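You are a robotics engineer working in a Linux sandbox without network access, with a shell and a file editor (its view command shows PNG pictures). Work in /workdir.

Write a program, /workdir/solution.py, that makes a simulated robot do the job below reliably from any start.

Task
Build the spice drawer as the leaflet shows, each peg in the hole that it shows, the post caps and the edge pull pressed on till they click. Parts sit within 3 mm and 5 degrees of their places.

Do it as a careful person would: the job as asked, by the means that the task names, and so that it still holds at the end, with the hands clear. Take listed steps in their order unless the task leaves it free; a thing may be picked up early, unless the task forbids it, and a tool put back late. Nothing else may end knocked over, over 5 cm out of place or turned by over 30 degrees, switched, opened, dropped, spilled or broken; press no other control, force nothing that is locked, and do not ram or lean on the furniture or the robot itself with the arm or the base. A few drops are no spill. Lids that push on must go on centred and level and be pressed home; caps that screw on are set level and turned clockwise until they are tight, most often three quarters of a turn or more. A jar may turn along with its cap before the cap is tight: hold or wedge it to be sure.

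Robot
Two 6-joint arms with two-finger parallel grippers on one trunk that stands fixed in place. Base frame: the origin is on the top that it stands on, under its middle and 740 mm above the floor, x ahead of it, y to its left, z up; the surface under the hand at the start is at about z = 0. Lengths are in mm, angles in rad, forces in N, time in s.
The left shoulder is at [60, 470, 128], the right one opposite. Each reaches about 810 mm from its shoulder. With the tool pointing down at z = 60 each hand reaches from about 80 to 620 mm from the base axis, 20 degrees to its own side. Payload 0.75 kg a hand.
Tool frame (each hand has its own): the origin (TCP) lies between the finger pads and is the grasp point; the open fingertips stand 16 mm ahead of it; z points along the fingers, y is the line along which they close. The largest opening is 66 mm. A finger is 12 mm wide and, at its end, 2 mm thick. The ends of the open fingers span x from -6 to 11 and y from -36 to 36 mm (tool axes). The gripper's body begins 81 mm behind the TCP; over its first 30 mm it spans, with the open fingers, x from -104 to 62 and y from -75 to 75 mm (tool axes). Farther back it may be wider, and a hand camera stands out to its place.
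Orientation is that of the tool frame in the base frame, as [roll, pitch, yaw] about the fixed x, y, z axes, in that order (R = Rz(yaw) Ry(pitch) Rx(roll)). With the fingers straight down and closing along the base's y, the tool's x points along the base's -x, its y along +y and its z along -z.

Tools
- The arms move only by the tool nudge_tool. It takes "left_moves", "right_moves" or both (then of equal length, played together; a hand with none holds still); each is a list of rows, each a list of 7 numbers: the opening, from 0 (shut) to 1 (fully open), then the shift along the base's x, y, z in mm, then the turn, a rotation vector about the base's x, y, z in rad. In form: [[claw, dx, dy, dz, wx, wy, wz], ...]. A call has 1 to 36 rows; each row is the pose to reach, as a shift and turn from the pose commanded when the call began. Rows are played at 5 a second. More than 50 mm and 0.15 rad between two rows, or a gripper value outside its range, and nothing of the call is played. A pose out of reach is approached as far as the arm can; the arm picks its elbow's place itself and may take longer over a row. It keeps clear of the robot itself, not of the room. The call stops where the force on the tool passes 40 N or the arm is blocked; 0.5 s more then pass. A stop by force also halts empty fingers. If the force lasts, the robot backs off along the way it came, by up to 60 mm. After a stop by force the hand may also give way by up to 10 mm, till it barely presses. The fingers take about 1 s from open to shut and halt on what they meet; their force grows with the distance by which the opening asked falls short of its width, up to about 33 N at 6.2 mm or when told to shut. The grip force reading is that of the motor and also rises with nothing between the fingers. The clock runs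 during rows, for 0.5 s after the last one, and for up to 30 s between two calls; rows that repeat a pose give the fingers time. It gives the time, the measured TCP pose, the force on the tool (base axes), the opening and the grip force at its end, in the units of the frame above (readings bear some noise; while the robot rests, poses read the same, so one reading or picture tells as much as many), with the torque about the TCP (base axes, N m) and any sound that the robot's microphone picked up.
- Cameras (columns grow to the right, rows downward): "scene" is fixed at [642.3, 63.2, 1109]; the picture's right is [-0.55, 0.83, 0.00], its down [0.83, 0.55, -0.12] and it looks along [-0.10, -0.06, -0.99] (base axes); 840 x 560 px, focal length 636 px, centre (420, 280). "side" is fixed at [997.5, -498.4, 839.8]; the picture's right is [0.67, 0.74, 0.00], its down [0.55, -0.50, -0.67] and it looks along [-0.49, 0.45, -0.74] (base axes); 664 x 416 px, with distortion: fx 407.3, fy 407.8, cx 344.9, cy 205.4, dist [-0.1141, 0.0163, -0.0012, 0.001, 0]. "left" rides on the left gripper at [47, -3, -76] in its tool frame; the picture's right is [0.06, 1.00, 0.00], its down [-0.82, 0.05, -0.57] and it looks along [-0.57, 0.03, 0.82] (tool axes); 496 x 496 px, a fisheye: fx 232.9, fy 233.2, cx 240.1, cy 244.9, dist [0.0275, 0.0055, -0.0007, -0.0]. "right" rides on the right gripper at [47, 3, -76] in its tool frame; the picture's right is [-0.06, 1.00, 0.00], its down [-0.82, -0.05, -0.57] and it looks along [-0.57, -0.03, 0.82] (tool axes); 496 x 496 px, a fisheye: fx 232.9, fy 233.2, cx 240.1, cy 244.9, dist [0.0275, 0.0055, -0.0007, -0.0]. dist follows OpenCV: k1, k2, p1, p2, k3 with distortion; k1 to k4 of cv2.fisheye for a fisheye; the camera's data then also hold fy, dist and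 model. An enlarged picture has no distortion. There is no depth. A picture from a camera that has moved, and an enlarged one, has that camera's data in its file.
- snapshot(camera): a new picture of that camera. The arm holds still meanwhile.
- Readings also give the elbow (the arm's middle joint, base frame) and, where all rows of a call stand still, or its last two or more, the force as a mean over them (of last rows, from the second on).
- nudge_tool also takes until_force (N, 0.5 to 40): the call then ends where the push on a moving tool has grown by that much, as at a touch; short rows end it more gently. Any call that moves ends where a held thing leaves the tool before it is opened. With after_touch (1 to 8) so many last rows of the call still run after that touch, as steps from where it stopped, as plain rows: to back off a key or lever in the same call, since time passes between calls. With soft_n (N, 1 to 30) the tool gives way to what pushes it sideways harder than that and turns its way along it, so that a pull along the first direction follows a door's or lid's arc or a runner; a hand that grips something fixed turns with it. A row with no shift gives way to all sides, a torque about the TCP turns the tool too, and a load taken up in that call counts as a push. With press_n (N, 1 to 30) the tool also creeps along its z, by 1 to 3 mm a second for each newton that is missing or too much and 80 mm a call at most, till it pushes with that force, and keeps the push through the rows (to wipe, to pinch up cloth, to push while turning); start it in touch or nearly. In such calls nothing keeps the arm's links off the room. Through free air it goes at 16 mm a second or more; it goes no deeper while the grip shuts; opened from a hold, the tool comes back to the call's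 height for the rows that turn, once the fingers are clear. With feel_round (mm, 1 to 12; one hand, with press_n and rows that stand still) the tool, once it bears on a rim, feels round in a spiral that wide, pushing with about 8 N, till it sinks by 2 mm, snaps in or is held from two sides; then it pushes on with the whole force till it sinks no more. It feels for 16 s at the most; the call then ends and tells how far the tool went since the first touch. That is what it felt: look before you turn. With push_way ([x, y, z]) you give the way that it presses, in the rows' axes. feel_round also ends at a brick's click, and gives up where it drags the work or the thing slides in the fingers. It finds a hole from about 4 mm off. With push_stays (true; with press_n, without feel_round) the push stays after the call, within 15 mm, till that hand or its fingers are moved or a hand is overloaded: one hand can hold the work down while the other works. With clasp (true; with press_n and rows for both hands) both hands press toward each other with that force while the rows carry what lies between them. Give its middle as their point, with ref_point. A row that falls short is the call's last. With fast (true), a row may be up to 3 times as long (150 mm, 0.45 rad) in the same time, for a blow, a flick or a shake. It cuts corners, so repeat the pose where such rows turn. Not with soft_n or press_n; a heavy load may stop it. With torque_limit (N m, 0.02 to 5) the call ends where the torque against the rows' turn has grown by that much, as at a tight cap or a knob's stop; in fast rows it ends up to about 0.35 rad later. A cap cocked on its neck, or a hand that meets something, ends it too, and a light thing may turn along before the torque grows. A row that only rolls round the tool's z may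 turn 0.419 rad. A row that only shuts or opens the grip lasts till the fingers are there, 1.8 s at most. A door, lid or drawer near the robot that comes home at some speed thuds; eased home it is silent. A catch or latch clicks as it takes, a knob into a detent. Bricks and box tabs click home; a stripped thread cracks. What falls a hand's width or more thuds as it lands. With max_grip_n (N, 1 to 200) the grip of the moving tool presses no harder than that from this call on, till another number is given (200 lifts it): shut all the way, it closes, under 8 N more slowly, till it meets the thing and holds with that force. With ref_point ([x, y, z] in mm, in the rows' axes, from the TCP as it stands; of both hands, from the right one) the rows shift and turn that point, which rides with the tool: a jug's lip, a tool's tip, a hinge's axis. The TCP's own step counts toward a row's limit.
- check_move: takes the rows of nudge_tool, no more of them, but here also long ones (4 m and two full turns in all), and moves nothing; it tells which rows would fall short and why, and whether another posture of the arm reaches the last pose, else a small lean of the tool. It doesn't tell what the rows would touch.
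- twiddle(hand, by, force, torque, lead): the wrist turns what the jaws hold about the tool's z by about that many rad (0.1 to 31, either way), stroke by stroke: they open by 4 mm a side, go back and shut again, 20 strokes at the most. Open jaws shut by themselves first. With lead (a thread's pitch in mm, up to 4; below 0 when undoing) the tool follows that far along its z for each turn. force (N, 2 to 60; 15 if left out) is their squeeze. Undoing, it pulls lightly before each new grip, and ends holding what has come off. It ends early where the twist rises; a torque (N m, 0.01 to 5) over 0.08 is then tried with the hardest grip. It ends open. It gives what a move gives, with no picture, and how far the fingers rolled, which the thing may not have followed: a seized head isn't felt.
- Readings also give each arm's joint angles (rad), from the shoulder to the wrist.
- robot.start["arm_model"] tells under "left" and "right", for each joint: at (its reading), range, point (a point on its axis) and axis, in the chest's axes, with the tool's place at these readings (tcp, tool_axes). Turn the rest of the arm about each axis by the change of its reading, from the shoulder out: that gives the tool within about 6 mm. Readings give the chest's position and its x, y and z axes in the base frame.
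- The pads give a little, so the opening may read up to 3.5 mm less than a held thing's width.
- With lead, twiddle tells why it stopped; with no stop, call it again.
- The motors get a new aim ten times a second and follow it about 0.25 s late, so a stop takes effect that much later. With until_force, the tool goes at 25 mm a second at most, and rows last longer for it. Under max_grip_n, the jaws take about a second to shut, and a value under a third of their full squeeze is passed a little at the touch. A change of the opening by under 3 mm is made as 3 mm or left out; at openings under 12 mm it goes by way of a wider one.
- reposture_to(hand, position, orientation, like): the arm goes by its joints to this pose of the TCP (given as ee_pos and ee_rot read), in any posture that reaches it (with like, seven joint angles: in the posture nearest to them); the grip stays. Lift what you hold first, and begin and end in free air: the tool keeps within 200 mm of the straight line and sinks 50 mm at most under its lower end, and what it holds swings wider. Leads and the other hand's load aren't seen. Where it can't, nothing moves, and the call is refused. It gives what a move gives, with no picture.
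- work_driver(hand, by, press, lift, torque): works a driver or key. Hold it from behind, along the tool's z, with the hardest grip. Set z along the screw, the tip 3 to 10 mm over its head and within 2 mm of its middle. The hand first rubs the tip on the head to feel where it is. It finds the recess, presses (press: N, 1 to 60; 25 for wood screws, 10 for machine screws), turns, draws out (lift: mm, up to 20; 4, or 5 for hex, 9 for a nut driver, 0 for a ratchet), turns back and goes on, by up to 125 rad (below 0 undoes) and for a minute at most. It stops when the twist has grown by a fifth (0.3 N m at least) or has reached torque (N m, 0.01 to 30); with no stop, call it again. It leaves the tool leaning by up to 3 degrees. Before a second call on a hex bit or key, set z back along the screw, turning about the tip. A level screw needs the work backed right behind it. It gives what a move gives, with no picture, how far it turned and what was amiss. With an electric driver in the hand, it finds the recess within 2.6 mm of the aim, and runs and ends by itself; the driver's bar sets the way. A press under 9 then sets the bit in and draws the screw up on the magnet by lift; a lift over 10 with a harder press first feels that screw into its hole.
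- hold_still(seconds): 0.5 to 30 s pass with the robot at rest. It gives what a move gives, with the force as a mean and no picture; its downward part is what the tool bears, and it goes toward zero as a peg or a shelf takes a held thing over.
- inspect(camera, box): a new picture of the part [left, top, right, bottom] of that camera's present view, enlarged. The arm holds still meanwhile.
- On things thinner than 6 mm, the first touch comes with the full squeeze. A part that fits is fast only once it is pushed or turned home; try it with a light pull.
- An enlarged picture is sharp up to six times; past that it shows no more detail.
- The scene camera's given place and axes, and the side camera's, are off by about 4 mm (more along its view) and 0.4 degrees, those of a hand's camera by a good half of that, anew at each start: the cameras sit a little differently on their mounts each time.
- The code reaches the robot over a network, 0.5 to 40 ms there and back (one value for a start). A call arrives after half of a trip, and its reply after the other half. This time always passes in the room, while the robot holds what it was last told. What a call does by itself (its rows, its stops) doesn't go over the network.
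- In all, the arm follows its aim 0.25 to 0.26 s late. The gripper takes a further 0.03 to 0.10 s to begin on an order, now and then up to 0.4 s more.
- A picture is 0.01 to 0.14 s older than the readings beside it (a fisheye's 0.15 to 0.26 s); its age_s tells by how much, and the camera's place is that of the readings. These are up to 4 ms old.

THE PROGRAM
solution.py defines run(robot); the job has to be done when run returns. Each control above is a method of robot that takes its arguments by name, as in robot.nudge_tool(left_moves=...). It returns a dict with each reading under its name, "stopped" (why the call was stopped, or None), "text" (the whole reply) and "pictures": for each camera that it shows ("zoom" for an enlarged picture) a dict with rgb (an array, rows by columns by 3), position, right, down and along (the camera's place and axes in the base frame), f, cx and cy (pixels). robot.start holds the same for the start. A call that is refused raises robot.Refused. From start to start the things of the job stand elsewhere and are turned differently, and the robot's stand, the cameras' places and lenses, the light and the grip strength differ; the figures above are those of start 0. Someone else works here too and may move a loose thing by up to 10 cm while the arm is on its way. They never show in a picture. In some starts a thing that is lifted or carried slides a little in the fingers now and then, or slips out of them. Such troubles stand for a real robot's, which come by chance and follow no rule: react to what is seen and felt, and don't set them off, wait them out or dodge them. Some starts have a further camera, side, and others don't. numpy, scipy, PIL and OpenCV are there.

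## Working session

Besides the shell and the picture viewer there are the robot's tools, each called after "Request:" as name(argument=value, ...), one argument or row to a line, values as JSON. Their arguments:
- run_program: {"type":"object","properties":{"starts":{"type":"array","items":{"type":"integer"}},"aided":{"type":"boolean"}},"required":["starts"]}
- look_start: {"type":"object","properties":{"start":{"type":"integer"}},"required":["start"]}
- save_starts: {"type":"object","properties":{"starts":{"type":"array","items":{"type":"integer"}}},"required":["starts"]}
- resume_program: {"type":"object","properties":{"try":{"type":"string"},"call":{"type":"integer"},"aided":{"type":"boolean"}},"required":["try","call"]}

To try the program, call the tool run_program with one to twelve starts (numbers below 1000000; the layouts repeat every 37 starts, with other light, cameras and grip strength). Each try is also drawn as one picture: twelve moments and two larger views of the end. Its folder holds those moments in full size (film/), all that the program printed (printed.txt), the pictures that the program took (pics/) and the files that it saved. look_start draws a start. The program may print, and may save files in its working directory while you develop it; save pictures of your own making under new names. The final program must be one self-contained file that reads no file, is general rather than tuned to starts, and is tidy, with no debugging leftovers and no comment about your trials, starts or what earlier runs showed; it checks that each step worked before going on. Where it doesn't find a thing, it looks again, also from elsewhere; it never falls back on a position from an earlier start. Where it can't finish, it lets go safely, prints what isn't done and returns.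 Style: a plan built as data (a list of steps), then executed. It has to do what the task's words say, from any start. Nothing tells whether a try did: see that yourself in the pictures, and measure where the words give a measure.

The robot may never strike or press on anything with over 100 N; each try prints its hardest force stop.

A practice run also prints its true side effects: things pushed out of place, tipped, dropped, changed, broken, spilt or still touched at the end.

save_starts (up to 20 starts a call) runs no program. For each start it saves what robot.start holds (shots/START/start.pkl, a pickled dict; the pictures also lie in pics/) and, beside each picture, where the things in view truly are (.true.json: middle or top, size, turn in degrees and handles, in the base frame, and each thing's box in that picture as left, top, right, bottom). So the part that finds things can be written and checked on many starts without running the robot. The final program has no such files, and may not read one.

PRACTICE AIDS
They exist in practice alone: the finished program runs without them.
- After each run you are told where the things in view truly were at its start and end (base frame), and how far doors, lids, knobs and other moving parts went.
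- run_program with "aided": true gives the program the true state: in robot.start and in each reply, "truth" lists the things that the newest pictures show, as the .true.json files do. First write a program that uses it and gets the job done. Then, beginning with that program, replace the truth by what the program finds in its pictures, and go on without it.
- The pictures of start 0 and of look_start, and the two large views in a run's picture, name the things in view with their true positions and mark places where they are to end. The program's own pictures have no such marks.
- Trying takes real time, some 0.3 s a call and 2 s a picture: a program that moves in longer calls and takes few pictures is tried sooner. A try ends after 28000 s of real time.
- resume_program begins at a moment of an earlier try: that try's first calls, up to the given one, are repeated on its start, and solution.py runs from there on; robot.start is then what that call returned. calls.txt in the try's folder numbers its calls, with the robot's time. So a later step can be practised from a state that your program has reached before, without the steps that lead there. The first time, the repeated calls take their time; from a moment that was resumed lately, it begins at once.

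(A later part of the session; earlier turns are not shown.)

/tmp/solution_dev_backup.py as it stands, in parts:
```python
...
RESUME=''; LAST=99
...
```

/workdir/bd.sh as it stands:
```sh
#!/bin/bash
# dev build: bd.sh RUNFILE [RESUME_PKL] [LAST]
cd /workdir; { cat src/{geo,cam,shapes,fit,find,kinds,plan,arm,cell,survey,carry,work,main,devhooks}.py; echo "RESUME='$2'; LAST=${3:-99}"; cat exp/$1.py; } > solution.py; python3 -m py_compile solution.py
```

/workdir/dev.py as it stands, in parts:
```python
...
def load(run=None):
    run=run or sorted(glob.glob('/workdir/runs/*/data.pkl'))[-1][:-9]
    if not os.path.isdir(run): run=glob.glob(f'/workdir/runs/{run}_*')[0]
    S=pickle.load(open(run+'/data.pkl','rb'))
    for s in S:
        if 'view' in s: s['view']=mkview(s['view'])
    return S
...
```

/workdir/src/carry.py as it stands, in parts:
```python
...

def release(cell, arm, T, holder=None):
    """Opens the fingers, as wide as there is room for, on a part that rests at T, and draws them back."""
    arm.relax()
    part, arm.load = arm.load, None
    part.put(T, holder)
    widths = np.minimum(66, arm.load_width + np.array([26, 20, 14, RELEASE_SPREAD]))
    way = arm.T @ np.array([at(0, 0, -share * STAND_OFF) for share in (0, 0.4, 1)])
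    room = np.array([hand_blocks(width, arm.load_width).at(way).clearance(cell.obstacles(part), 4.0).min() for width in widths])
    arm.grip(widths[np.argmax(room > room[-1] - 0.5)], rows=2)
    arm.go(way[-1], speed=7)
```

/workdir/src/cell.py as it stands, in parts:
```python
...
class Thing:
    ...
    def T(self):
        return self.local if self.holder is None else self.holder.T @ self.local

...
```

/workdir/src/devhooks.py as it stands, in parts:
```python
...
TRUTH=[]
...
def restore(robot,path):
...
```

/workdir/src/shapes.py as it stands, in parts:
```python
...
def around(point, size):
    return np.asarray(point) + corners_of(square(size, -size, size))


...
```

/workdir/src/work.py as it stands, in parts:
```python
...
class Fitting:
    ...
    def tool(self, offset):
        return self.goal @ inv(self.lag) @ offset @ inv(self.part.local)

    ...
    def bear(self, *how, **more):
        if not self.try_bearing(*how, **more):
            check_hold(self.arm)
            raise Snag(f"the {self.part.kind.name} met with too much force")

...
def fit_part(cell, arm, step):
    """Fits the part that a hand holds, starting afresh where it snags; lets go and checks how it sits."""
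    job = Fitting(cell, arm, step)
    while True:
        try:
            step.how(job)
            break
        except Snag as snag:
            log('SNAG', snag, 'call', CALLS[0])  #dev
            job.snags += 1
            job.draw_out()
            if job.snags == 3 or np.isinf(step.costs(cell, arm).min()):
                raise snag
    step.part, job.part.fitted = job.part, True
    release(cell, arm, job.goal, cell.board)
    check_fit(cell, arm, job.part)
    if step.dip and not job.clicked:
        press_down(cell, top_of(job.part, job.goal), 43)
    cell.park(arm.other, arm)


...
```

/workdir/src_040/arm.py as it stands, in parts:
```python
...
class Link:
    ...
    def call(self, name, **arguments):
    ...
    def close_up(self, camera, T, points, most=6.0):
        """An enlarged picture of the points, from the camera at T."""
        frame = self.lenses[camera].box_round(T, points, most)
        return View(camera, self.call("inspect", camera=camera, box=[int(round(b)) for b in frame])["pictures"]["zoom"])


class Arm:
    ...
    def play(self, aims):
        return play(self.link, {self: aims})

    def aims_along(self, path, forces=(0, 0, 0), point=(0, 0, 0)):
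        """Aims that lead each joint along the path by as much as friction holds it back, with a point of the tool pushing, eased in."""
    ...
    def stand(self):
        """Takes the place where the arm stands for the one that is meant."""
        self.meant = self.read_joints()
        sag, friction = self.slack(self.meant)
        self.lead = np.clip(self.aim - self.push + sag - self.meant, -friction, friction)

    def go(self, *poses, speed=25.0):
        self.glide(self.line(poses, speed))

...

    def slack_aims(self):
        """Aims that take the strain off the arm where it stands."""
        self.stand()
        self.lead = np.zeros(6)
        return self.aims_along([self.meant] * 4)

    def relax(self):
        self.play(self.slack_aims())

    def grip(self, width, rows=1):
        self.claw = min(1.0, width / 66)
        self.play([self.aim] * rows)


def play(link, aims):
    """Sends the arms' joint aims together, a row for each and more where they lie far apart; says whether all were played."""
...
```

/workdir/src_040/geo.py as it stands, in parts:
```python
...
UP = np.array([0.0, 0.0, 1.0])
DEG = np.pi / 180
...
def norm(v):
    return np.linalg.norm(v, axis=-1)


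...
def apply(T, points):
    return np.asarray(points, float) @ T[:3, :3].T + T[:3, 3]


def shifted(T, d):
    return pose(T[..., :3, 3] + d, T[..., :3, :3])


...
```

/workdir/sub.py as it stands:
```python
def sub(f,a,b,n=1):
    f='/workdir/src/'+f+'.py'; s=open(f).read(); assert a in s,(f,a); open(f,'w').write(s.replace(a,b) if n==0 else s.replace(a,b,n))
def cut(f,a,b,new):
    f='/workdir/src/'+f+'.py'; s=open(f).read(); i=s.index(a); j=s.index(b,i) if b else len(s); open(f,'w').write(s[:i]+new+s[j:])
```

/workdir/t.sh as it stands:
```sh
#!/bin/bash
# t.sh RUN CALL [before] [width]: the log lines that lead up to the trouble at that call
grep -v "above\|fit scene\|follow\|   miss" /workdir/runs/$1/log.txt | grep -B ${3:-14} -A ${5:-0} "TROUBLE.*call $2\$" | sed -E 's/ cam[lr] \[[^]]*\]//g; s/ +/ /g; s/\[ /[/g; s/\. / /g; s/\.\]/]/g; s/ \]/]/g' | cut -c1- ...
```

Request:
resume_program(
  try="041_start72",
  call=308,
  aided=true,
)

```text
start 72: the program ran to its end; ended at 455 s after 2 calls; force stops 0; side effects: none; picture: runs/046_start72/film.png
truly, at the start (base frame, mm): drawer bottom middle [491.0, 61.0, 11.0], turned 89.0 degrees; corner post middle [410.0, 294.0, 52.0], turned 90.0 degrees; corner post middle [410.0, 348.0, 52.0], turned 90.0 degrees; corner post middle [410.0, 402.0, 52.0], turned 90.0 degrees; corner post middle [410.0, 456.0, 52.0], turned 90.0 degrees; jar peg middle [530.0, 233.0, 34.0], turned -4.0 degrees; jar peg middle [480.0, 348.0, 41.0], turned 90.0 degrees; jar peg middle [480.0, 402.0, 41.0], turned 90.0 degrees; jar peg middle [687.0, 367.0, 34.0], turned 14.0 degrees; short divider middle [625.0, -310.0, 36.0], turned 90.0 degrees; short divider middle [625.0, -160.0, 36.0], turned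 90.0 degrees; long divider middle [572.0, -235.0, 36.0], turned 90.0 degrees; plain side panel middle [525.0, -235.0, 44.0], turned 90.0 degrees; ribbed side panel middle [477.0, -235.0, 44.0], turned 90.0 degrees; back panel middle [427.0, -235.0, 44.0], turned 90.0 degrees; oak front panel middle [284.0, -280.0, 41.0], turned 30.0 degrees
truly, at the end (base frame, mm): drawer bottom middle [491.0, 60.0, 11.0], turned 89.0 degrees; corner post middle [410.0, 294.0, 52.0], turned 90.0 degrees; corner post middle [410.0, 348.0, 52.0], turned 90.0 degrees; corner post middle [410.0, 402.0, 52.0], turned 90.0 degrees; corner post middle [410.0, 456.0, 52.0], turned 90.0 degrees; jar peg middle [458.0, 243.0, 17.0], turned 62.0 degrees; jar peg middle [426.0, 126.0, 44.0], turned -147.0 degrees; jar peg middle [469.0, 91.0, 44.0], turned -166.0 degrees; jar peg middle [687.0, 367.0, 34.0], turned 14.0 degrees; short divider middle [625.0, -310.0, 36.0], turned 90.0 degrees; short divider middle [625.0, -160.0, 36.0], turned 90.0 degrees; long divider middle [572.0, -235.0, 36.0], turned 90.0 degrees; plain side panel middle [525.0, -235.0, 44.0], turned 90.0 degrees; ribbed side panel middle [477.0, -235.0, 44.0], turned 90.0 degrees; back panel middle [427.0, -235.0, 44.0], turned 90.0 degrees; oak front panel middle [284.0, -280.0, 41.0], turned 30.0 degrees
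453.9 [515.0, 158.3, 82.3] 16.5 30.4 [-3.4, 2.6, -1.2]
time: 455.2
left_ee_pos: [516.1, 157.9, 82.7]
left_ee_rot: [3.128, 0.415, 1.569]
left_wrist_force: [0.8, -0.9, 0.5]
left_mean force: [-0.02, -0.31, -0.21]
left_torque: [0.0, 0.04, 0.02]
left_width: 44.5
left_grasp_force: 0.0
left_joint angles: [0.473, 0.602, 0.0, 1.225, 0.4, 1.136, -1.236]
left_elbow: [254.9, 369.8, 341.9]
right_ee_pos: [412.4, 109.6, 140.2]
right_ee_rot: [-3.121, 0.926, -2.583]
right_wrist_force: [-0.4, -1.2, 0.6]
right_mean force: [-0.67, -1.7, 0.26]
right_torque: [0.02, 0.0, -0.01]
right_width: 65.7
right_grasp_force: 0.1
right_joint angles: [1.164, 0.744, 0.0, 0.99, -0.766, 0.749, 1.012]
right_elbow: [158.0, -243.2, 309.0]
left joints allow a turn about the tool's z of: [1.745, -4.189]
chest position: [-0.0, 0.0, 128.2]
chest axes: [[1.0, 0.0, 0.0], [0.0, 1.0, 0.0], [0.0, 0.0, 1.0]]
[([458.0, 243.0, 15.0], 98), ([426.0, 126.0, 44.0], 0), ([469.0, 91.0, 44.0], 0), ([687.0, 367.0, 34.0], 0)]
```

```bash
cd /workdir && cat > exp/r4.py <<'EOF'
def run(robot):
    r=robot.nudge_tool(left_moves=[[27/66,0,0,0,0,0,0]]*2); print(r['left_ee_pos'],r['left_width'])
    r=robot.snapshot(camera='scene'); print([(t['centre'],t['tilt'],t['yaw']) for t in r['truth'] if 'peg' in t['name']])
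    r=robot.nudge_tool(left_moves=[[44/66,0,0,0,0,0,0]]*2); print(r['left_ee_pos'],r['left_width'])
    r=robot.snapshot(camera='scene'); print([(t['centre'],t['tilt'],t['yaw']) for t in r['truth'] if 'peg' in t['name']])
EOF
./bd.sh r4 /workdir/runs/041_start72/seen/097.pkl
```

```text
(no output)
```

Request:
resume_program(
  try="041_start72",
  call=308,
  aided=true,
)

```text
start 72: the program ran to its end; ended at 457 s after 4 calls; force stops 1, the hardest at 40 N; side effects: none; picture: runs/047_start72/film.png
truly, at the start (base frame, mm): drawer bottom middle [491.0, 61.0, 11.0], turned 89.0 degrees; corner post middle [410.0, 294.0, 52.0], turned 90.0 degrees; corner post middle [410.0, 348.0, 52.0], turned 90.0 degrees; corner post middle [410.0, 402.0, 52.0], turned 90.0 degrees; corner post middle [410.0, 456.0, 52.0], turned 90.0 degrees; jar peg middle [530.0, 233.0, 34.0], turned -4.0 degrees; jar peg middle [480.0, 348.0, 41.0], turned 90.0 degrees; jar peg middle [480.0, 402.0, 41.0], turned 90.0 degrees; jar peg middle [687.0, 367.0, 34.0], turned 14.0 degrees; short divider middle [625.0, -310.0, 36.0], turned 90.0 degrees; short divider middle [625.0, -160.0, 36.0], turned 90.0 degrees; long divider middle [572.0, -235.0, 36.0], turned 90.0 degrees; plain side panel middle [525.0, -235.0, 44.0], turned 90.0 degrees; ribbed side panel middle [477.0, -235.0, 44.0], turned 90.0 degrees; back panel middle [427.0, -235.0, 44.0], turned 90.0 degrees; oak front panel middle [284.0, -280.0, 41.0], turned 30.0 degrees
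truly, at the end (base frame, mm): drawer bottom middle [491.0, 60.0, 11.0], turned 89.0 degrees; corner post middle [410.0, 294.0, 52.0], turned 90.0 degrees; corner post middle [410.0, 348.0, 52.0], turned 90.0 degrees; corner post middle [410.0, 402.0, 52.0], turned 90.0 degrees; corner post middle [410.0, 456.0, 52.0], turned 90.0 degrees; jar peg middle [506.0, 214.0, 24.0], turned -36.0 degrees; jar peg middle [408.0, 81.0, 31.0], turned -23.0 degrees; jar peg middle [469.0, 90.0, 44.0], turned -164.0 degrees; jar peg middle [687.0, 367.0, 34.0], turned 14.0 degrees; short divider middle [625.0, -310.0, 36.0], turned 90.0 degrees; short divider middle [625.0, -160.0, 36.0], turned 90.0 degrees; long divider middle [572.0, -235.0, 36.0], turned 90.0 degrees; plain side panel middle [525.0, -235.0, 44.0], turned 90.0 degrees; ribbed side panel middle [477.0, -235.0, 44.0], turned 90.0 degrees; back panel middle [427.0, -235.0, 44.0], turned 90.0 degrees; oak front panel middle [284.0, -280.0, 41.0], turned 30.0 degrees
[517.6, 158.2, 85.9] 26.5
[([515.0, 186.0, 50.0], 45, 75.0), ([408.0, 81.0, 31.0], 90, -23.0), ([469.0, 90.0, 44.0], 1, -164.0), ([687.0, 367.0, 34.0], 0, 14.0)]
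[517.1, 158.3, 85.7] 44.5
[([506.0, 214.0, 24.0], 121, -36.0), ([408.0, 81.0, 31.0], 90, -23.0), ([469.0, 90.0, 44.0], 0, -164.0), ([687.0, 367.0, 34.0], 0, 14.0)]
```

```bash
cd /workdir && cat > exp/r4.py <<'EOF'
def run(robot):
    cell,d=restore(robot,RESUME); arm=next(a for a in cell.arms if a.load); P=apply(arm.load.T,(0,0,12)); ims=[]
    for i in range(4):
        for a in (arm,arm.other):
            v=cell.link.close_up(a.hand,a.camera,around(P,12),6.0); ims.append(cv2.resize(np.ascontiguousarray(v.rgb[...,::-1]),(400,400)))
        r=cell.link.call('snapshot',camera='scene'); print([(t['centre'],t['tilt'],t['yaw'],t['foot_top_z']) for t in r['truth'] if 'peg' in t['name'] and norm(t['centre']-P)<30 or 'bottom' in t['name']])
        r=cell.link.call('hold_still',seconds=0.5); print(r['left_ee_pos'],r['left_ee_rot'],r['left_wrist_force'],r['left_width'],r['left_grasp_force'])
    cv2.imwrite('sheet.jpg',np.vstack([np.hstack(ims[0::2]),np.hstack(ims[1::2])]))
    r=robot.nudge_tool(left_moves=[[44/66,0,0,0,0,0,0]]*2); print(r['left_ee_pos'],r['left_width'])
    r=robot.snapshot(camera='scene'); print([(t['centre'],t['tilt'],t['yaw']) for t in r['truth'] if 'peg' in t['name']])
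EOF
./bd.sh r4 /workdir/runs/041_start72/seen/097.pkl
```

```text
(no output)
```

Request:
resume_program(
  try="041_start72",
  call=308,
  aided=true,
)

```text
start 72: the program ran to its end; ended at 460 s after 18 calls; force stops 0; side effects: none; picture: runs/048_start72/film.png
truly, at the start (base frame, mm): drawer bottom middle [491.0, 61.0, 11.0], turned 89.0 degrees; corner post middle [410.0, 294.0, 52.0], turned 90.0 degrees; corner post middle [410.0, 348.0, 52.0], turned 90.0 degrees; corner post middle [410.0, 402.0, 52.0], turned 90.0 degrees; corner post middle [410.0, 456.0, 52.0], turned 90.0 degrees; jar peg middle [530.0, 233.0, 34.0], turned -4.0 degrees; jar peg middle [480.0, 348.0, 41.0], turned 90.0 degrees; jar peg middle [480.0, 402.0, 41.0], turned 90.0 degrees; jar peg middle [687.0, 367.0, 34.0], turned 14.0 degrees; short divider middle [625.0, -310.0, 36.0], turned 90.0 degrees; short divider middle [625.0, -160.0, 36.0], turned 90.0 degrees; long divider middle [572.0, -235.0, 36.0], turned 90.0 degrees; plain side panel middle [525.0, -235.0, 44.0], turned 90.0 degrees; ribbed side panel middle [477.0, -235.0, 44.0], turned 90.0 degrees; back panel middle [427.0, -235.0, 44.0], turned 90.0 degrees; oak front panel middle [284.0, -280.0, 41.0], turned 30.0 degrees
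truly, at the end (base frame, mm): drawer bottom middle [491.0, 61.0, 11.0], turned 89.0 degrees; corner post middle [410.0, 294.0, 52.0], turned 90.0 degrees; corner post middle [410.0, 348.0, 52.0], turned 90.0 degrees; corner post middle [410.0, 402.0, 52.0], turned 90.0 degrees; corner post middle [410.0, 456.0, 52.0], turned 90.0 degrees; jar peg middle [515.0, 158.0, 44.0], turned 11.0 degrees; jar peg middle [426.0, 126.0, 44.0], turned -152.0 degrees; jar peg middle [469.0, 91.0, 44.0], turned -165.0 degrees; jar peg middle [687.0, 367.0, 34.0], turned 14.0 degrees; short divider middle [625.0, -310.0, 36.0], turned 90.0 degrees; short divider middle [625.0, -160.0, 36.0], turned 90.0 degrees; long divider middle [572.0, -235.0, 36.0], turned 90.0 degrees; plain side panel middle [525.0, -235.0, 44.0], turned 90.0 degrees; ribbed side panel middle [477.0, -235.0, 44.0], turned 90.0 degrees; back panel middle [427.0, -235.0, 44.0], turned 90.0 degrees; oak front panel middle [284.0, -280.0, 41.0], turned 30.0 degrees
[([491.0, 61.0, 11.0], 0, 89.0, [0.0, 22.0]), ([514.0, 158.0, 45.0], 0, 11.0, [12.0, 79.0])]
[515.1, 158.3, 82.6] [3.133, 0.414, 1.569] [-2.9, 1.1, -0.6] 16.5 29.8
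[([491.0, 61.0, 11.0], 0, 89.0, [0.0, 22.0]), ([514.0, 158.0, 46.0], 0, 11.0, [12.0, 79.0])]
[515.1, 158.3, 82.7] [3.133, 0.414, 1.569] [-2.6, 1.4, -0.5] 16.5 30.0
[([491.0, 61.0, 11.0], 0, 89.0, [0.0, 22.0]), ([514.0, 159.0, 46.0], 0, 11.0, [12.0, 79.0])]
[515.1, 158.3, 82.8] [3.133, 0.414, 1.569] [-2.7, 0.4, -0.9] 16.5 30.7
[([491.0, 61.0, 11.0], 0, 89.0, [0.0, 22.0]), ([514.0, 158.0, 46.0], 0, 11.0, [12.0, 79.0])]
[515.2, 158.0, 82.9] [3.133, 0.414, 1.569] [-2.1, 1.9, -0.1] 16.5 30.1
[516.5, 157.8, 83.2] 44.5
[([515.0, 158.0, 44.0], 0, 11.0), ([426.0, 126.0, 44.0], 0, -152.0), ([469.0, 91.0, 44.0], 0, -165.0), ([687.0, 367.0, 34.0], 0, 14.0)]
```

View /workdir/runs/048_start72/sheet.jpg

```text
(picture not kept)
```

```bash
cd /workdir && for r in 027 028 029 030 031 032 033 034 035 036 037 038 039 040 041; do n=$(cat runs/${r}_*/log.txt 2>/dev/null | grep -c "seat peg"); m=$(cat runs/${r}_*/log.txt 2>/dev/null | grep -c "peg didn't stay"); p=$(cat runs/${r}_*/log.txt 2>/dev/null | grep -c "seat post"); q=$(cat runs/${r}_*/log.txt 2>/dev/null | grep -c "post didn't stay"); echo -n "$r: $m/$n $q/$p; "; done; echo; diff src_037/arm.py src/arm.py | cut -c1-170; diff <(sed -n '/^def push_in/,/^def slide/p' src_037/work.py) <(sed -n '/^def push_in/,/^def slide/p' src/work.py)
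```

```text
027: 0/0 0/0; 028: 0/0 0/0; 029: 0/0 0/0; 030: 0/0 0/0; 031: 0/0 0/0; 032: 0/0 0/0; 033: 0/0 0/0; 034: 0/0 0/0; 035: 0/0 0/0; 036: 1/17 0/16; 037: 0/0 0/0; 038: 1/44 0/40; 039: 0/0 0/0; 040: 0/8 0/8; 041: 3/51 0/36; 
8a9,12
> class Snag(Trouble):
>     """A part that is still in the hand hasn't gone into its place."""
> 
> 
17c21
<         self.robot, self.now = robot, dict(robot.start)
---
>         self.robot, self.now, self.clicks = robot, dict(robot.start), 0
25a30
>         self.clicks += sum(line.startswith("heard") and ("snap" in line or "click" in line) for line in reply["text"].splitlines())
53c58
<         self.load, self.load_width = None, 0.0
---
>         self.load, self.load_width, self.grasp = None, 0.0, SAME
190a196,198
>         if norm((jacobian(self.meant) @ miss)[:3]) > 18:
>             self.lose_aim()
>             raise Trouble(f"the {self.hand} arm fell short")
2c2
<     """Pegs and posts: lines the part up and pecks at the hole till it goes in, and presses it home."""
---
>     """Pegs and posts: pecks at the hole till the part goes in, and presses it home."""
6,13c6,7
<     for peck in range(8):
<         spot = rot_z(2.4 * peck)[:2, 0] * max(0, 0.3 * (peck - 1))
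<         job.line_up(nose, shifted(at(*spot, ledge + 14), 4 * sideways), at(*spot, ledge + 3), 0.45)
<         job.bear([at(*spot, ledge - 7)], nose)
<         if job.is_below(nose, ledge - 2.5):
<             break
<     else:
<         raise Trouble(f"the {job.part.kind.name} didn't find its hole")
---
>     spots = [rot_z(2.4 * k + job.snags)[:2, 0] * max(0, (0.3 + 0.15 * job.snags) * (k - 1)) for k in range(7)]
>     job.peck(nose, ledge, lambda spot, height: at(*spot, height), spots, 4 * sideways[:2], 0.45)
```

```bash
cd /workdir && grep -B7 "peg didn't stay" runs/036_*/log.txt runs/038_*/log.txt | grep -v "#" | sed -E 's/ +/ /g' | cut -c1-170; grep -h "seat peg" runs/03[68]_*/log.txt runs/04[01]_*/log.txt | sed -E 's/[][]/ /g' | awk '{printf "%s ", $6}'
```

```text
runs/036_start51/log.txt- lower 7.2 [0.7 2.1 9.6] tilt [ 0. -0.3 -0. ] F [-1.1 -1.3 1.2] call 506
runs/036_start51/log.txt- lower 4.2 [0.2 1.6 5.8] tilt [ 0.3 -0.6 -0.1] F [3.5 2.1 2. ] call 507
runs/036_start51/log.txt- home [0.9 1.7 0.1] tilt [-0.1 -0.2 0. ] F [-5.3 -3.9 5.8] call 508
runs/036_start51/log.txt- look [0.9 2.1 0.1] tilt [ 0.3 -0.2 0.2] F [-5.3 -3.9 5.8] call 510
runs/036_start51/log.txt- seat peg 0.39/136 [-0.3 -0.1 -0.9 0.2 1.1 -0. ]
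runs/036_start51/log.txt:TROUBLE the peg didn't stay in its place call 515
--
runs/038_start58/log.txt- look [ 0.6 -0.3 1.5] tilt [ 0.5 -0.1 0.1] F [ 4.8 -6.9 1.7] call 93
runs/038_start58/log.txt- home [ 0.8 -1.5 1.4] tilt [-0.2 -0.4 -0. ] F [0.2 0.8 3.1] call 94
runs/038_start58/log.txt- look [ 0.6 -0.1 1.4] tilt [2.1 0. 0.1] F [0.2 0.8 3.1] call 98
runs/038_start58/log.txt- seat peg 0.20/444 [-0.7 0.1 -0.4 -1.2 0.5 0. ]
runs/038_start58/log.txt:TROUBLE the peg didn't stay in its place call 105
-1.4 -1.4 -0.7 -0.7 -0.7 -0.5 -1.2 -0.9 -0.9 -0. -0.7 -0.9 -0.7 -0.6 -0.7 -0.3 -0.3 -0.4 0. 0.1 -0.2 0.1 -0. 0.2 -0.2 -0.3 -0.2 0.2 -0.2 -0.4 -0.3 0.1 -0.4 -0.4 0.2 -0.4 0.3 -0.1 0.1 0.2 -0. 0.1 -0. 0.3 0. -0.3 -0.3 0.2 -0.3 0. -0.2 -0.5 -0.3 -0.4 -0.1 0.2 -0.1 0.1 -0.1 -0. -0.2 0.1 -0.2 -0.1 -0.3 -0.1 -0.1 0.2 -0. 0. -0.1 -0.1 0.1 0. -0.4 -0. -0. -0. 0. 0. -0. -0.1 0.5 -0. -0.1 -0.2 -0. 0.1 -0.1 -0.3 -0. 0. -0.3 -0.3 1. 0.3 -0.2 -0.1 0.1 -0.3 -0.3 0.3 0. -0.2 -0. -0.2 0.3 -0.1 0. -0.2 0.3 -0. -0.1 -0.2 -0.1 -0.2 -0.2 -0.2 -0.2 -0.2 
```

```bash
cd /workdir && cat > exp/r3.py <<'EOF'
MODES=['fast']*60
def run(robot):
    cell,d=restore(robot,RESUME); arm=next(a for a in cell.arms if a.load); peg=arm.load
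    P=np.array([515,158.5,44]); arm.slack_aims(); arm.aim=arm.aims_along([arm.meant]*4)[-1]; tool=shifted(arm.T,(0,0,-1.6)); out=[]
    arm.bear([tool],-5*UP,np.zeros(3))
    def where():
        cell.link.call('snapshot',camera=arm.other.hand)
        t=min([t for t in TRUTH if 'peg' in t['name']],key=lambda t:norm(t['centre']-P)); return t
    for i,mode in enumerate(MODES):
        a=cell.random.uniform(0,6.28); f=cell.random.uniform(0,3); side=f*np.array([np.cos(a),np.sin(a),0])
        arm.bear([shifted(tool,(0,0,2.5))],side,np.zeros(3)); h=arm.T[2,3]-tool[2,3]
        arm.grip(27,rows=2)
        t=where(); out.append('%.1f/%.0f/%.1f:%.0f'%(f,a/DEG,h,t['yaw']))
        if norm(t['centre']-P)>15: out.append('GONE'); break
        arm.stand(); arm.go(tool,speed=3); arm.grip(0,rows=2); arm.stand()
    print(*out)
EOF
./bd.sh r3 /workdir/runs/041_start72/seen/097.pkl
```

```text
(no output)
```

Request:
resume_program(
  try="041_start72",
  call=308,
  aided=true,
)

```text
start 72: the program ran to its end; ended at 503 s after 49 calls; force stops 0; side effects: none; picture: runs/049_start72/film.png
truly, at the start (base frame, mm): drawer bottom middle [491.0, 61.0, 11.0], turned 89.0 degrees; corner post middle [410.0, 294.0, 52.0], turned 90.0 degrees; corner post middle [410.0, 348.0, 52.0], turned 90.0 degrees; corner post middle [410.0, 402.0, 52.0], turned 90.0 degrees; corner post middle [410.0, 456.0, 52.0], turned 90.0 degrees; jar peg middle [530.0, 233.0, 34.0], turned -4.0 degrees; jar peg middle [480.0, 348.0, 41.0], turned 90.0 degrees; jar peg middle [480.0, 402.0, 41.0], turned 90.0 degrees; jar peg middle [687.0, 367.0, 34.0], turned 14.0 degrees; short divider middle [625.0, -310.0, 36.0], turned 90.0 degrees; short divider middle [625.0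, -160.0, 36.0], turned 90.0 degrees; long divider middle [572.0, -235.0, 36.0], turned 90.0 degrees; plain side panel middle [525.0, -235.0, 44.0], turned 90.0 degrees; ribbed side panel middle [477.0, -235.0, 44.0], turned 90.0 degrees; back panel middle [427.0, -235.0, 44.0], turned 90.0 degrees; oak front panel middle [284.0, -280.0, 41.0], turned 30.0 degrees
truly, at the end (base frame, mm): drawer bottom middle [491.0, 61.0, 11.0], turned 89.0 degrees; corner post middle [410.0, 294.0, 52.0], turned 90.0 degrees; corner post middle [410.0, 348.0, 52.0], turned 90.0 degrees; corner post middle [410.0, 402.0, 52.0], turned 90.0 degrees; corner post middle [410.0, 456.0, 52.0], turned 90.0 degrees; jar peg middle [517.0, 218.0, 24.0], turned -9.0 degrees; jar peg middle [427.0, 126.0, 44.0], turned -153.0 degrees; jar peg middle [470.0, 91.0, 44.0], turned -166.0 degrees; jar peg middle [687.0, 367.0, 34.0], turned 14.0 degrees; short divider middle [625.0, -310.0, 36.0], turned 90.0 degrees; short divider middle [625.0, -160.0, 36.0], turned 90.0 degrees; long divider middle [572.0, -235.0, 36.0], turned 90.0 degrees; plain side panel middle [525.0, -235.0, 44.0], turned 90.0 degrees; ribbed side panel middle [477.0, -235.0, 44.0], turned 90.0 degrees; back panel middle [427.0, -235.0, 44.0], turned 90.0 degrees; oak front panel middle [284.0, -280.0, 41.0], turned 30.0 degrees
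0.8/229/1.7:9 0.0/15/1.9:10 2.7/293/1.3:10 2.2/218/1.3:4 2.8/196/1.8:10 0.0/294/1.6:10 0.1/309/-0.5:11 0.5/263/0.7:10 1.6/311/4.2:9 1.3/108/3.7:-4 GONE
```

```bash
cd /workdir && cat > exp/r3.py <<'EOF'
MODES=['pressed']*50+['slow']*50
def run(robot):
    cell,d=restore(robot,RESUME); arm=next(a for a in cell.arms if a.load); peg=arm.load
    P=np.array([515,158.5,44]); arm.slack_aims(); arm.aim=arm.aims_along([arm.meant]*4)[-1]; tool=shifted(arm.T,(0,0,-1.6)); out=[]
    arm.bear([tool],-5*UP,np.zeros(3))
    def where():
        cell.link.call('snapshot',camera=arm.other.hand)
        t=min([t for t in TRUTH if 'peg' in t['name']],key=lambda t:norm(t['centre']-P)); return t
    for i,mode in enumerate(MODES):
        a=cell.random.uniform(0,6.28); f=cell.random.uniform(0,3); side=f*np.array([np.cos(a),np.sin(a),0]); z=arm.T[2,3]
        if mode=='pressed':
            arm.bear([arm.T],side-2.5*UP,np.zeros(3)); h=arm.T[2,3]-z
            arm.grip(27,rows=2)
        else:
            arm.bear([shifted(arm.T,(0,0,2.5))],side,np.zeros(3)); h=arm.T[2,3]-z
            for w in (13,17,21,27): arm.grip(w)
        t=where(); out.append('%s%.0f/%.0f:%.0f'%(mode[0],f,h,t['yaw']))
        if norm(t['centre']-P)>15: out.append('GONE'); break
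        arm.relax(); arm.go(shifted(tool,3*UP),tool,speed=3); arm.grip(0,rows=2); arm.stand()
    print(*out)
EOF
./bd.sh r3 /workdir/runs/041_start72/seen/097.pkl
```

```text
(no output)
```

Request:
resume_program(
  try="041_start72",
  call=308,
  aided=true,
)

```text
start 72: the program ran to its end; ended at 812 s after 316 calls; force stops 0; side effects: none; picture: runs/050_start72/film.png
truly, at the start (base frame, mm): drawer bottom middle [491.0, 61.0, 11.0], turned 89.0 degrees; corner post middle [410.0, 294.0, 52.0], turned 90.0 degrees; corner post middle [410.0, 348.0, 52.0], turned 90.0 degrees; corner post middle [410.0, 402.0, 52.0], turned 90.0 degrees; corner post middle [410.0, 456.0, 52.0], turned 90.0 degrees; jar peg middle [530.0, 233.0, 34.0], turned -4.0 degrees; jar peg middle [480.0, 348.0, 41.0], turned 90.0 degrees; jar peg middle [480.0, 402.0, 41.0], turned 90.0 degrees; jar peg middle [687.0, 367.0, 34.0], turned 14.0 degrees; short divider middle [625.0, -310.0, 36.0], turned 90.0 degrees; short divider middle [625.0, -160.0, 36.0], turned 90.0 degrees; long divider middle [572.0, -235.0, 36.0], turned 90.0 degrees; plain side panel middle [525.0, -235.0, 44.0], turned 90.0 degrees; ribbed side panel middle [477.0, -235.0, 44.0], turned 90.0 degrees; back panel middle [427.0, -235.0, 44.0], turned 90.0 degrees; oak front panel middle [284.0, -280.0, 41.0], turned 30.0 degrees
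truly, at the end (base frame, mm): drawer bottom middle [491.0, 61.0, 11.0], turned 89.0 degrees; corner post middle [410.0, 294.0, 52.0], turned 90.0 degrees; corner post middle [410.0, 348.0, 52.0], turned 90.0 degrees; corner post middle [410.0, 402.0, 52.0], turned 90.0 degrees; corner post middle [410.0, 456.0, 52.0], turned 90.0 degrees; jar peg middle [508.0, 124.0, 31.0], turned -14.0 degrees; jar peg middle [426.0, 126.0, 44.0], turned -146.0 degrees; jar peg middle [470.0, 92.0, 44.0], turned -170.0 degrees; jar peg middle [687.0, 367.0, 34.0], turned 14.0 degrees; short divider middle [625.0, -310.0, 36.0], turned 90.0 degrees; short divider middle [625.0, -160.0, 36.0], turned 90.0 degrees; long divider middle [572.0, -235.0, 36.0], turned 90.0 degrees; plain side panel middle [525.0, -235.0, 44.0], turned 90.0 degrees; ribbed side panel middle [477.0, -235.0, 44.0], turned 90.0 degrees; back panel middle [427.0, -235.0, 44.0], turned 90.0 degrees; oak front panel middle [284.0, -280.0, 41.0], turned 30.0 degrees
p1/-0:11 p0/-0:11 p3/-0:11 p2/-0:10 p3/-1:10 p0/-0:10 p0/-0:10 p1/-0:10 p2/-0:10 p1/-0:10 p0/-0:10 p2/-0:10 p1/-0:10 p3/-0:10 p2/-0:12 p1/-0:12 p2/0:9 p1/-0:13 p3/-0:12 p1/-0:12 p1/-0:11 p1/-0:11 p3/-1:10 p2/-0:10 p2/-0:10 p1/-0:16 p0/-0:16 p0/-0:16 p2/-0:16 p0/-0:13 p1/-0:12 p2/-0:12 p2/-0:12 p3/-0:10 p0/-0:18 p3/-0:15 p3/-0:15 p1/0:11 p3/-0:10 p1/0:14 p1/-0:12 p2/-0:11 p2/-0:11 p3/-0:10 p2/0:9 p3/-0:16 p3/-0:14 p3/-0:12 p3/0:9 p2/-0:15 s1/1:12 s3/4:-14 GONE
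```

```bash
cd /workdir && cat > /tmp/e.py <<'EOF'
from sub import *
sub('arm','''    def slack_aims(self):
        """Aims that take the strain off the arm where it stands."""
        self.stand()
        self.lead = np.zeros(6)
        return self.aims_along([self.meant] * 4)

    def relax(self):
        self.play(self.slack_aims())
''','''    def slack_aims(self, weight=0.0):
        """Aims that take the strain off the arm where it stands, but for a weight with which it bears down."""
        self.stand()
        self.lead = np.zeros(6)
        return self.aims_along([self.meant] * 4, -UP * weight)

    def relax(self, weight=0.0):
        self.play(self.slack_aims(weight))
''')
sub('carry','''def release(cell, arm, T, holder=None):
    """Opens the fingers, as wide as there is room for, on a part that rests at T, and draws them back."""
    arm.relax()
''','''def release(cell, arm, T, holder=None, weight=0.0):
    """Opens the fingers, as wide as there is room for, on a part that is held down at T with a weight, and draws them back."""
    arm.relax(weight)
''')
sub('work','''    release(cell, arm, job.goal, cell.board)
''','''    release(cell, arm, job.goal, cell.board, 3.0 if step.how is push_in else 0.0)
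''')
EOF
./py /tmp/e.py; ./t.sh 041_start67 68 6 230; echo; ./t.sh 041_start76 127 6 230; echo;  ./t.sh 041_start67 363 8 200 10; echo; ./t.sh 041_start72 91 6 230
```

```text
things ('oak front panel', array([374 , -379.6, 44])) ('peg', array([479.9, 205.9, 40.9])) ('peg', array([478.7, 260.2, 40.9])) ('peg', array([672.6, 21.5, 33.1])) ('peg', array([175.7, 168.4, 33.1]))
STEP 0 the caps laid out
 route 4.9 [547.6 316.3 27.1] [('l', array([0 , 2.1, 11.5]), 'h-90 p0.65 r0')]
 #36 hand l drawer 0.85/199 cap 0.86/243 [0.3 -1.9 0.1 -0.3 -0 -0.1]
 marks cap [-0 -0]
 #37 hand l drawer 0.86/261 cap 0.05/253 [-0.1 -0.6 0 -0 0 0.1]
TROUBLE the cap isn't where it was call 68

 #49 hand r drawer 0.88/387 cap 0.77/216 [0 0.5 0 0.3 0 0.2]
 closed r 27.5 off [0.4 1.7 1.1 -0.2 0.3 -0.4] F 32.6
 route 4.7 [550.4 307.1 27.1] [('l', array([0 , 3.5, 10.7]), 'h-90 p0.92 r0')]
 #51 hand l drawer 0.85/281 cap 0.79/195 [0.6 -2.9 -0 -0.3 0 -0.2]
 marks cap [-0 -7.7]
 #52 hand l drawer 0.79/231 cap 0.08/218 [0 0.6 -0 0.2 -0 -0.1]
TROUBLE the cap isn't where it was call 127

== checkpoint 03 call 350 robot time 498.2 real 634 cpu 74
STEP 3 the peg at (22, 98) on the drawer bottom
 route 0.0 [175.7 168.5 11.2] [('l', array([-1.3, 0 , 32.2]), 'h-0 p0.52 r0')]
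 travel l [-1.7 -0 2.1 0.5 1.2 -2] vias 3 short 3.6 [30 19.1]
 #90 hand l drawer 0.89/19 peg 0.80/258 [1.2 -0.6 0.1 -0.3 -0 -0] err[4 6.9 -0.8]
 #91 hand l drawer 0.93/32 peg 0.80/260 [0.3 -0.1 0.1 -0.1 0 0] err[4.3 6.8 -0.7]
 closed l 16.5 off [-0.5 0.6 -0.4 0.2 0.1 0.1] F 28.6
 travel l [-0.9 0.7 1.1 0.3 0.9 -0.8] vias 3 short 21.1 [16.4 30]
TROUBLE no clear way for the left arm call 363
 #92 at the trouble
 travel l [0.1 -0.4 1.7 -0 1.8 0.1] vias 3 short 6.6 [16.1 30]
TROUBLE no clear way for the left arm call 366
 #93 at the trouble
 travel l [0.1 -0.4 1.7 -0 1.8 0.1] vias 3 short 8.0 [16.5 30]
TROUBLE no clear way for the left arm call 369
 #94 at the trouble
 travel l [0.1 -0.4 1.7 -0 1.8 0.1] vias 3 short 5.9 [16.4 30]
 marks cap [-20.2 -0]
 route 0.0 [290.4 505.5 288.9] [('l', array([-1.5, 0 , 31.6]), 'h-0 p0.52 r0')]

 route 4.6 [462.8 0.6 30.1] [('r', array([-3.5, 0 , 10.7]), 'h0 p0.92 r0')]
 #36 hand r drawer 0.81/374 cap 0.87/205 [-0.3 1.1 -0.1 -0 -0 0]
 marks cap [-0 -19.5]
 #37 hand r drawer 0.91/366 cap 0.75/217 [1.7 -0.2 -0 0 -0 0.1]
 closed r 27.6 off [2.3 0.4 -1.5 -0.2 0.4 -0] F 29.4
 ! 91 nudge_tool ['heard: thud', 'stopped in row 11 (right hand): the held thing left the tool; the commanded pose is now the measured one']
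TROUBLE the right arm met something call 91
```

```bash
cd /workdir && cat > /tmp/m.py <<'EOF'
import sys,cv2,numpy as np
ims=[]
for a in sys.argv[1:]:
    r,n=a.split(':'); im=cv2.imread('/workdir/runs/%s/seen/%03d.jpg'%(r,int(n))); im=cv2.resize(im,(840,560)); cv2.putText(im,a,(5,20),0,.6,(0,255,255),2); ims.append(im)
while len(ims)%2: ims.append(0*ims[0])
cv2.imwrite('/workdir/v/a.jpg',np.vstack([np.hstack(ims[i:i+2]) for i in range(0,len(ims),2)]),[1,85])
EOF
cp /tmp/m.py tr.py; grep -A1 "TROUBLE" runs/041_start71/log.txt runs/041_start75/log.txt runs/041_start76/log.txt runs/041_start66/log.txt | grep -o "start[0-9]*/log.txt.*" | sed 's/.log.txt.//' | paste - - | cut -c1-140
```

```text
start71TROUBLE there is no way to get a peg to its place call 450	start71  #163 at the trouble
start71TROUBLE there is no way to get a peg to its place call 483	start71  #187 at the trouble
start71TROUBLE there is no way to get a peg to its place call 509	start71  #206 at the trouble
start71TROUBLE there is no way to get a peg to its place call 523	start71  #216 at the trouble
start71TROUBLE there is no way to get a peg to its place call 537	start71  #226 at the trouble
start71TROUBLE there is no way to get a peg to its place call 551	start71  #236 at the trouble
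start75TROUBLE the post can't be made out for the hand-over call 356	start75  #86 at the trouble
start75TROUBLE there is no way to get a oak front panel to its place call 954	start75  #213 at the trouble
start75TROUBLE there is no way to get a oak front panel to its place call 967	start75  #222 at the trouble
start75TROUBLE there is no way to get a oak front panel to its place call 980	start75  #231 at the trouble
start75TROUBLE there is no way to get a oak front panel to its place call 993	start75  #240 at the trouble
start75TROUBLE there is no way to get a oak front panel to its place call 1006	start75  #249 at the trouble
start75TROUBLE there is no way to get a oak front panel to its place call 1019	start75  #258 at the trouble
start76TROUBLE the cap isn't where it was call 127	start76  #53 at the trouble
start76TROUBLE the ribbed side panel stands the other way round call 812	start76  #224 at the trouble
start76TROUBLE things aren't where they were call 854	start76  #256 at the trouble
start76TROUBLE things aren't where they were call 896	start76  #288 at the trouble
start76TROUBLE things aren't where they were call 938	start76  #320 at the trouble
start76TROUBLE things aren't where they were call 980	start76  #352 at the trouble
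start76TROUBLE things aren't where they were call 1112	start76  #396 at the trouble
start76TROUBLE the fingers didn't close on the plain side panel call 1162	start76  #429 at the trouble
start76TROUBLE the fingers didn't close on the plain side panel call 1213	start76  #460 at the trouble
start76TROUBLE things aren't where they were call 1234	start76  #473 at the trouble
start76TROUBLE things aren't where they were call 1252	start76  #485 at the trouble
start76TROUBLE things aren't where they were call 1273	start76  #498 at the trouble
start66TROUBLE the peg met with too much force call 698	start66  #158 at the trouble
start66TROUBLE there is no way to get a peg to its place call 723	start66  #168 at the trouble
start66TROUBLE things aren't where they were call 826	start66  #194 at the trouble
start66TROUBLE no clear way for the right arm call 843	start66  #206 at the trouble
start66TROUBLE the oak front panel didn't go home call 1205	start66  #266 at the trouble
start66TROUBLE the drawer bottom slipped from between the fingertips call 1986	start66  #391 at the trouble
```

```bash
cd /workdir && ./py tr.py 041_start67:92 041_start71:163 041_start75:213 041_start76:224 041_start76:429 041_start66:158
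```

```text
(no output)
```

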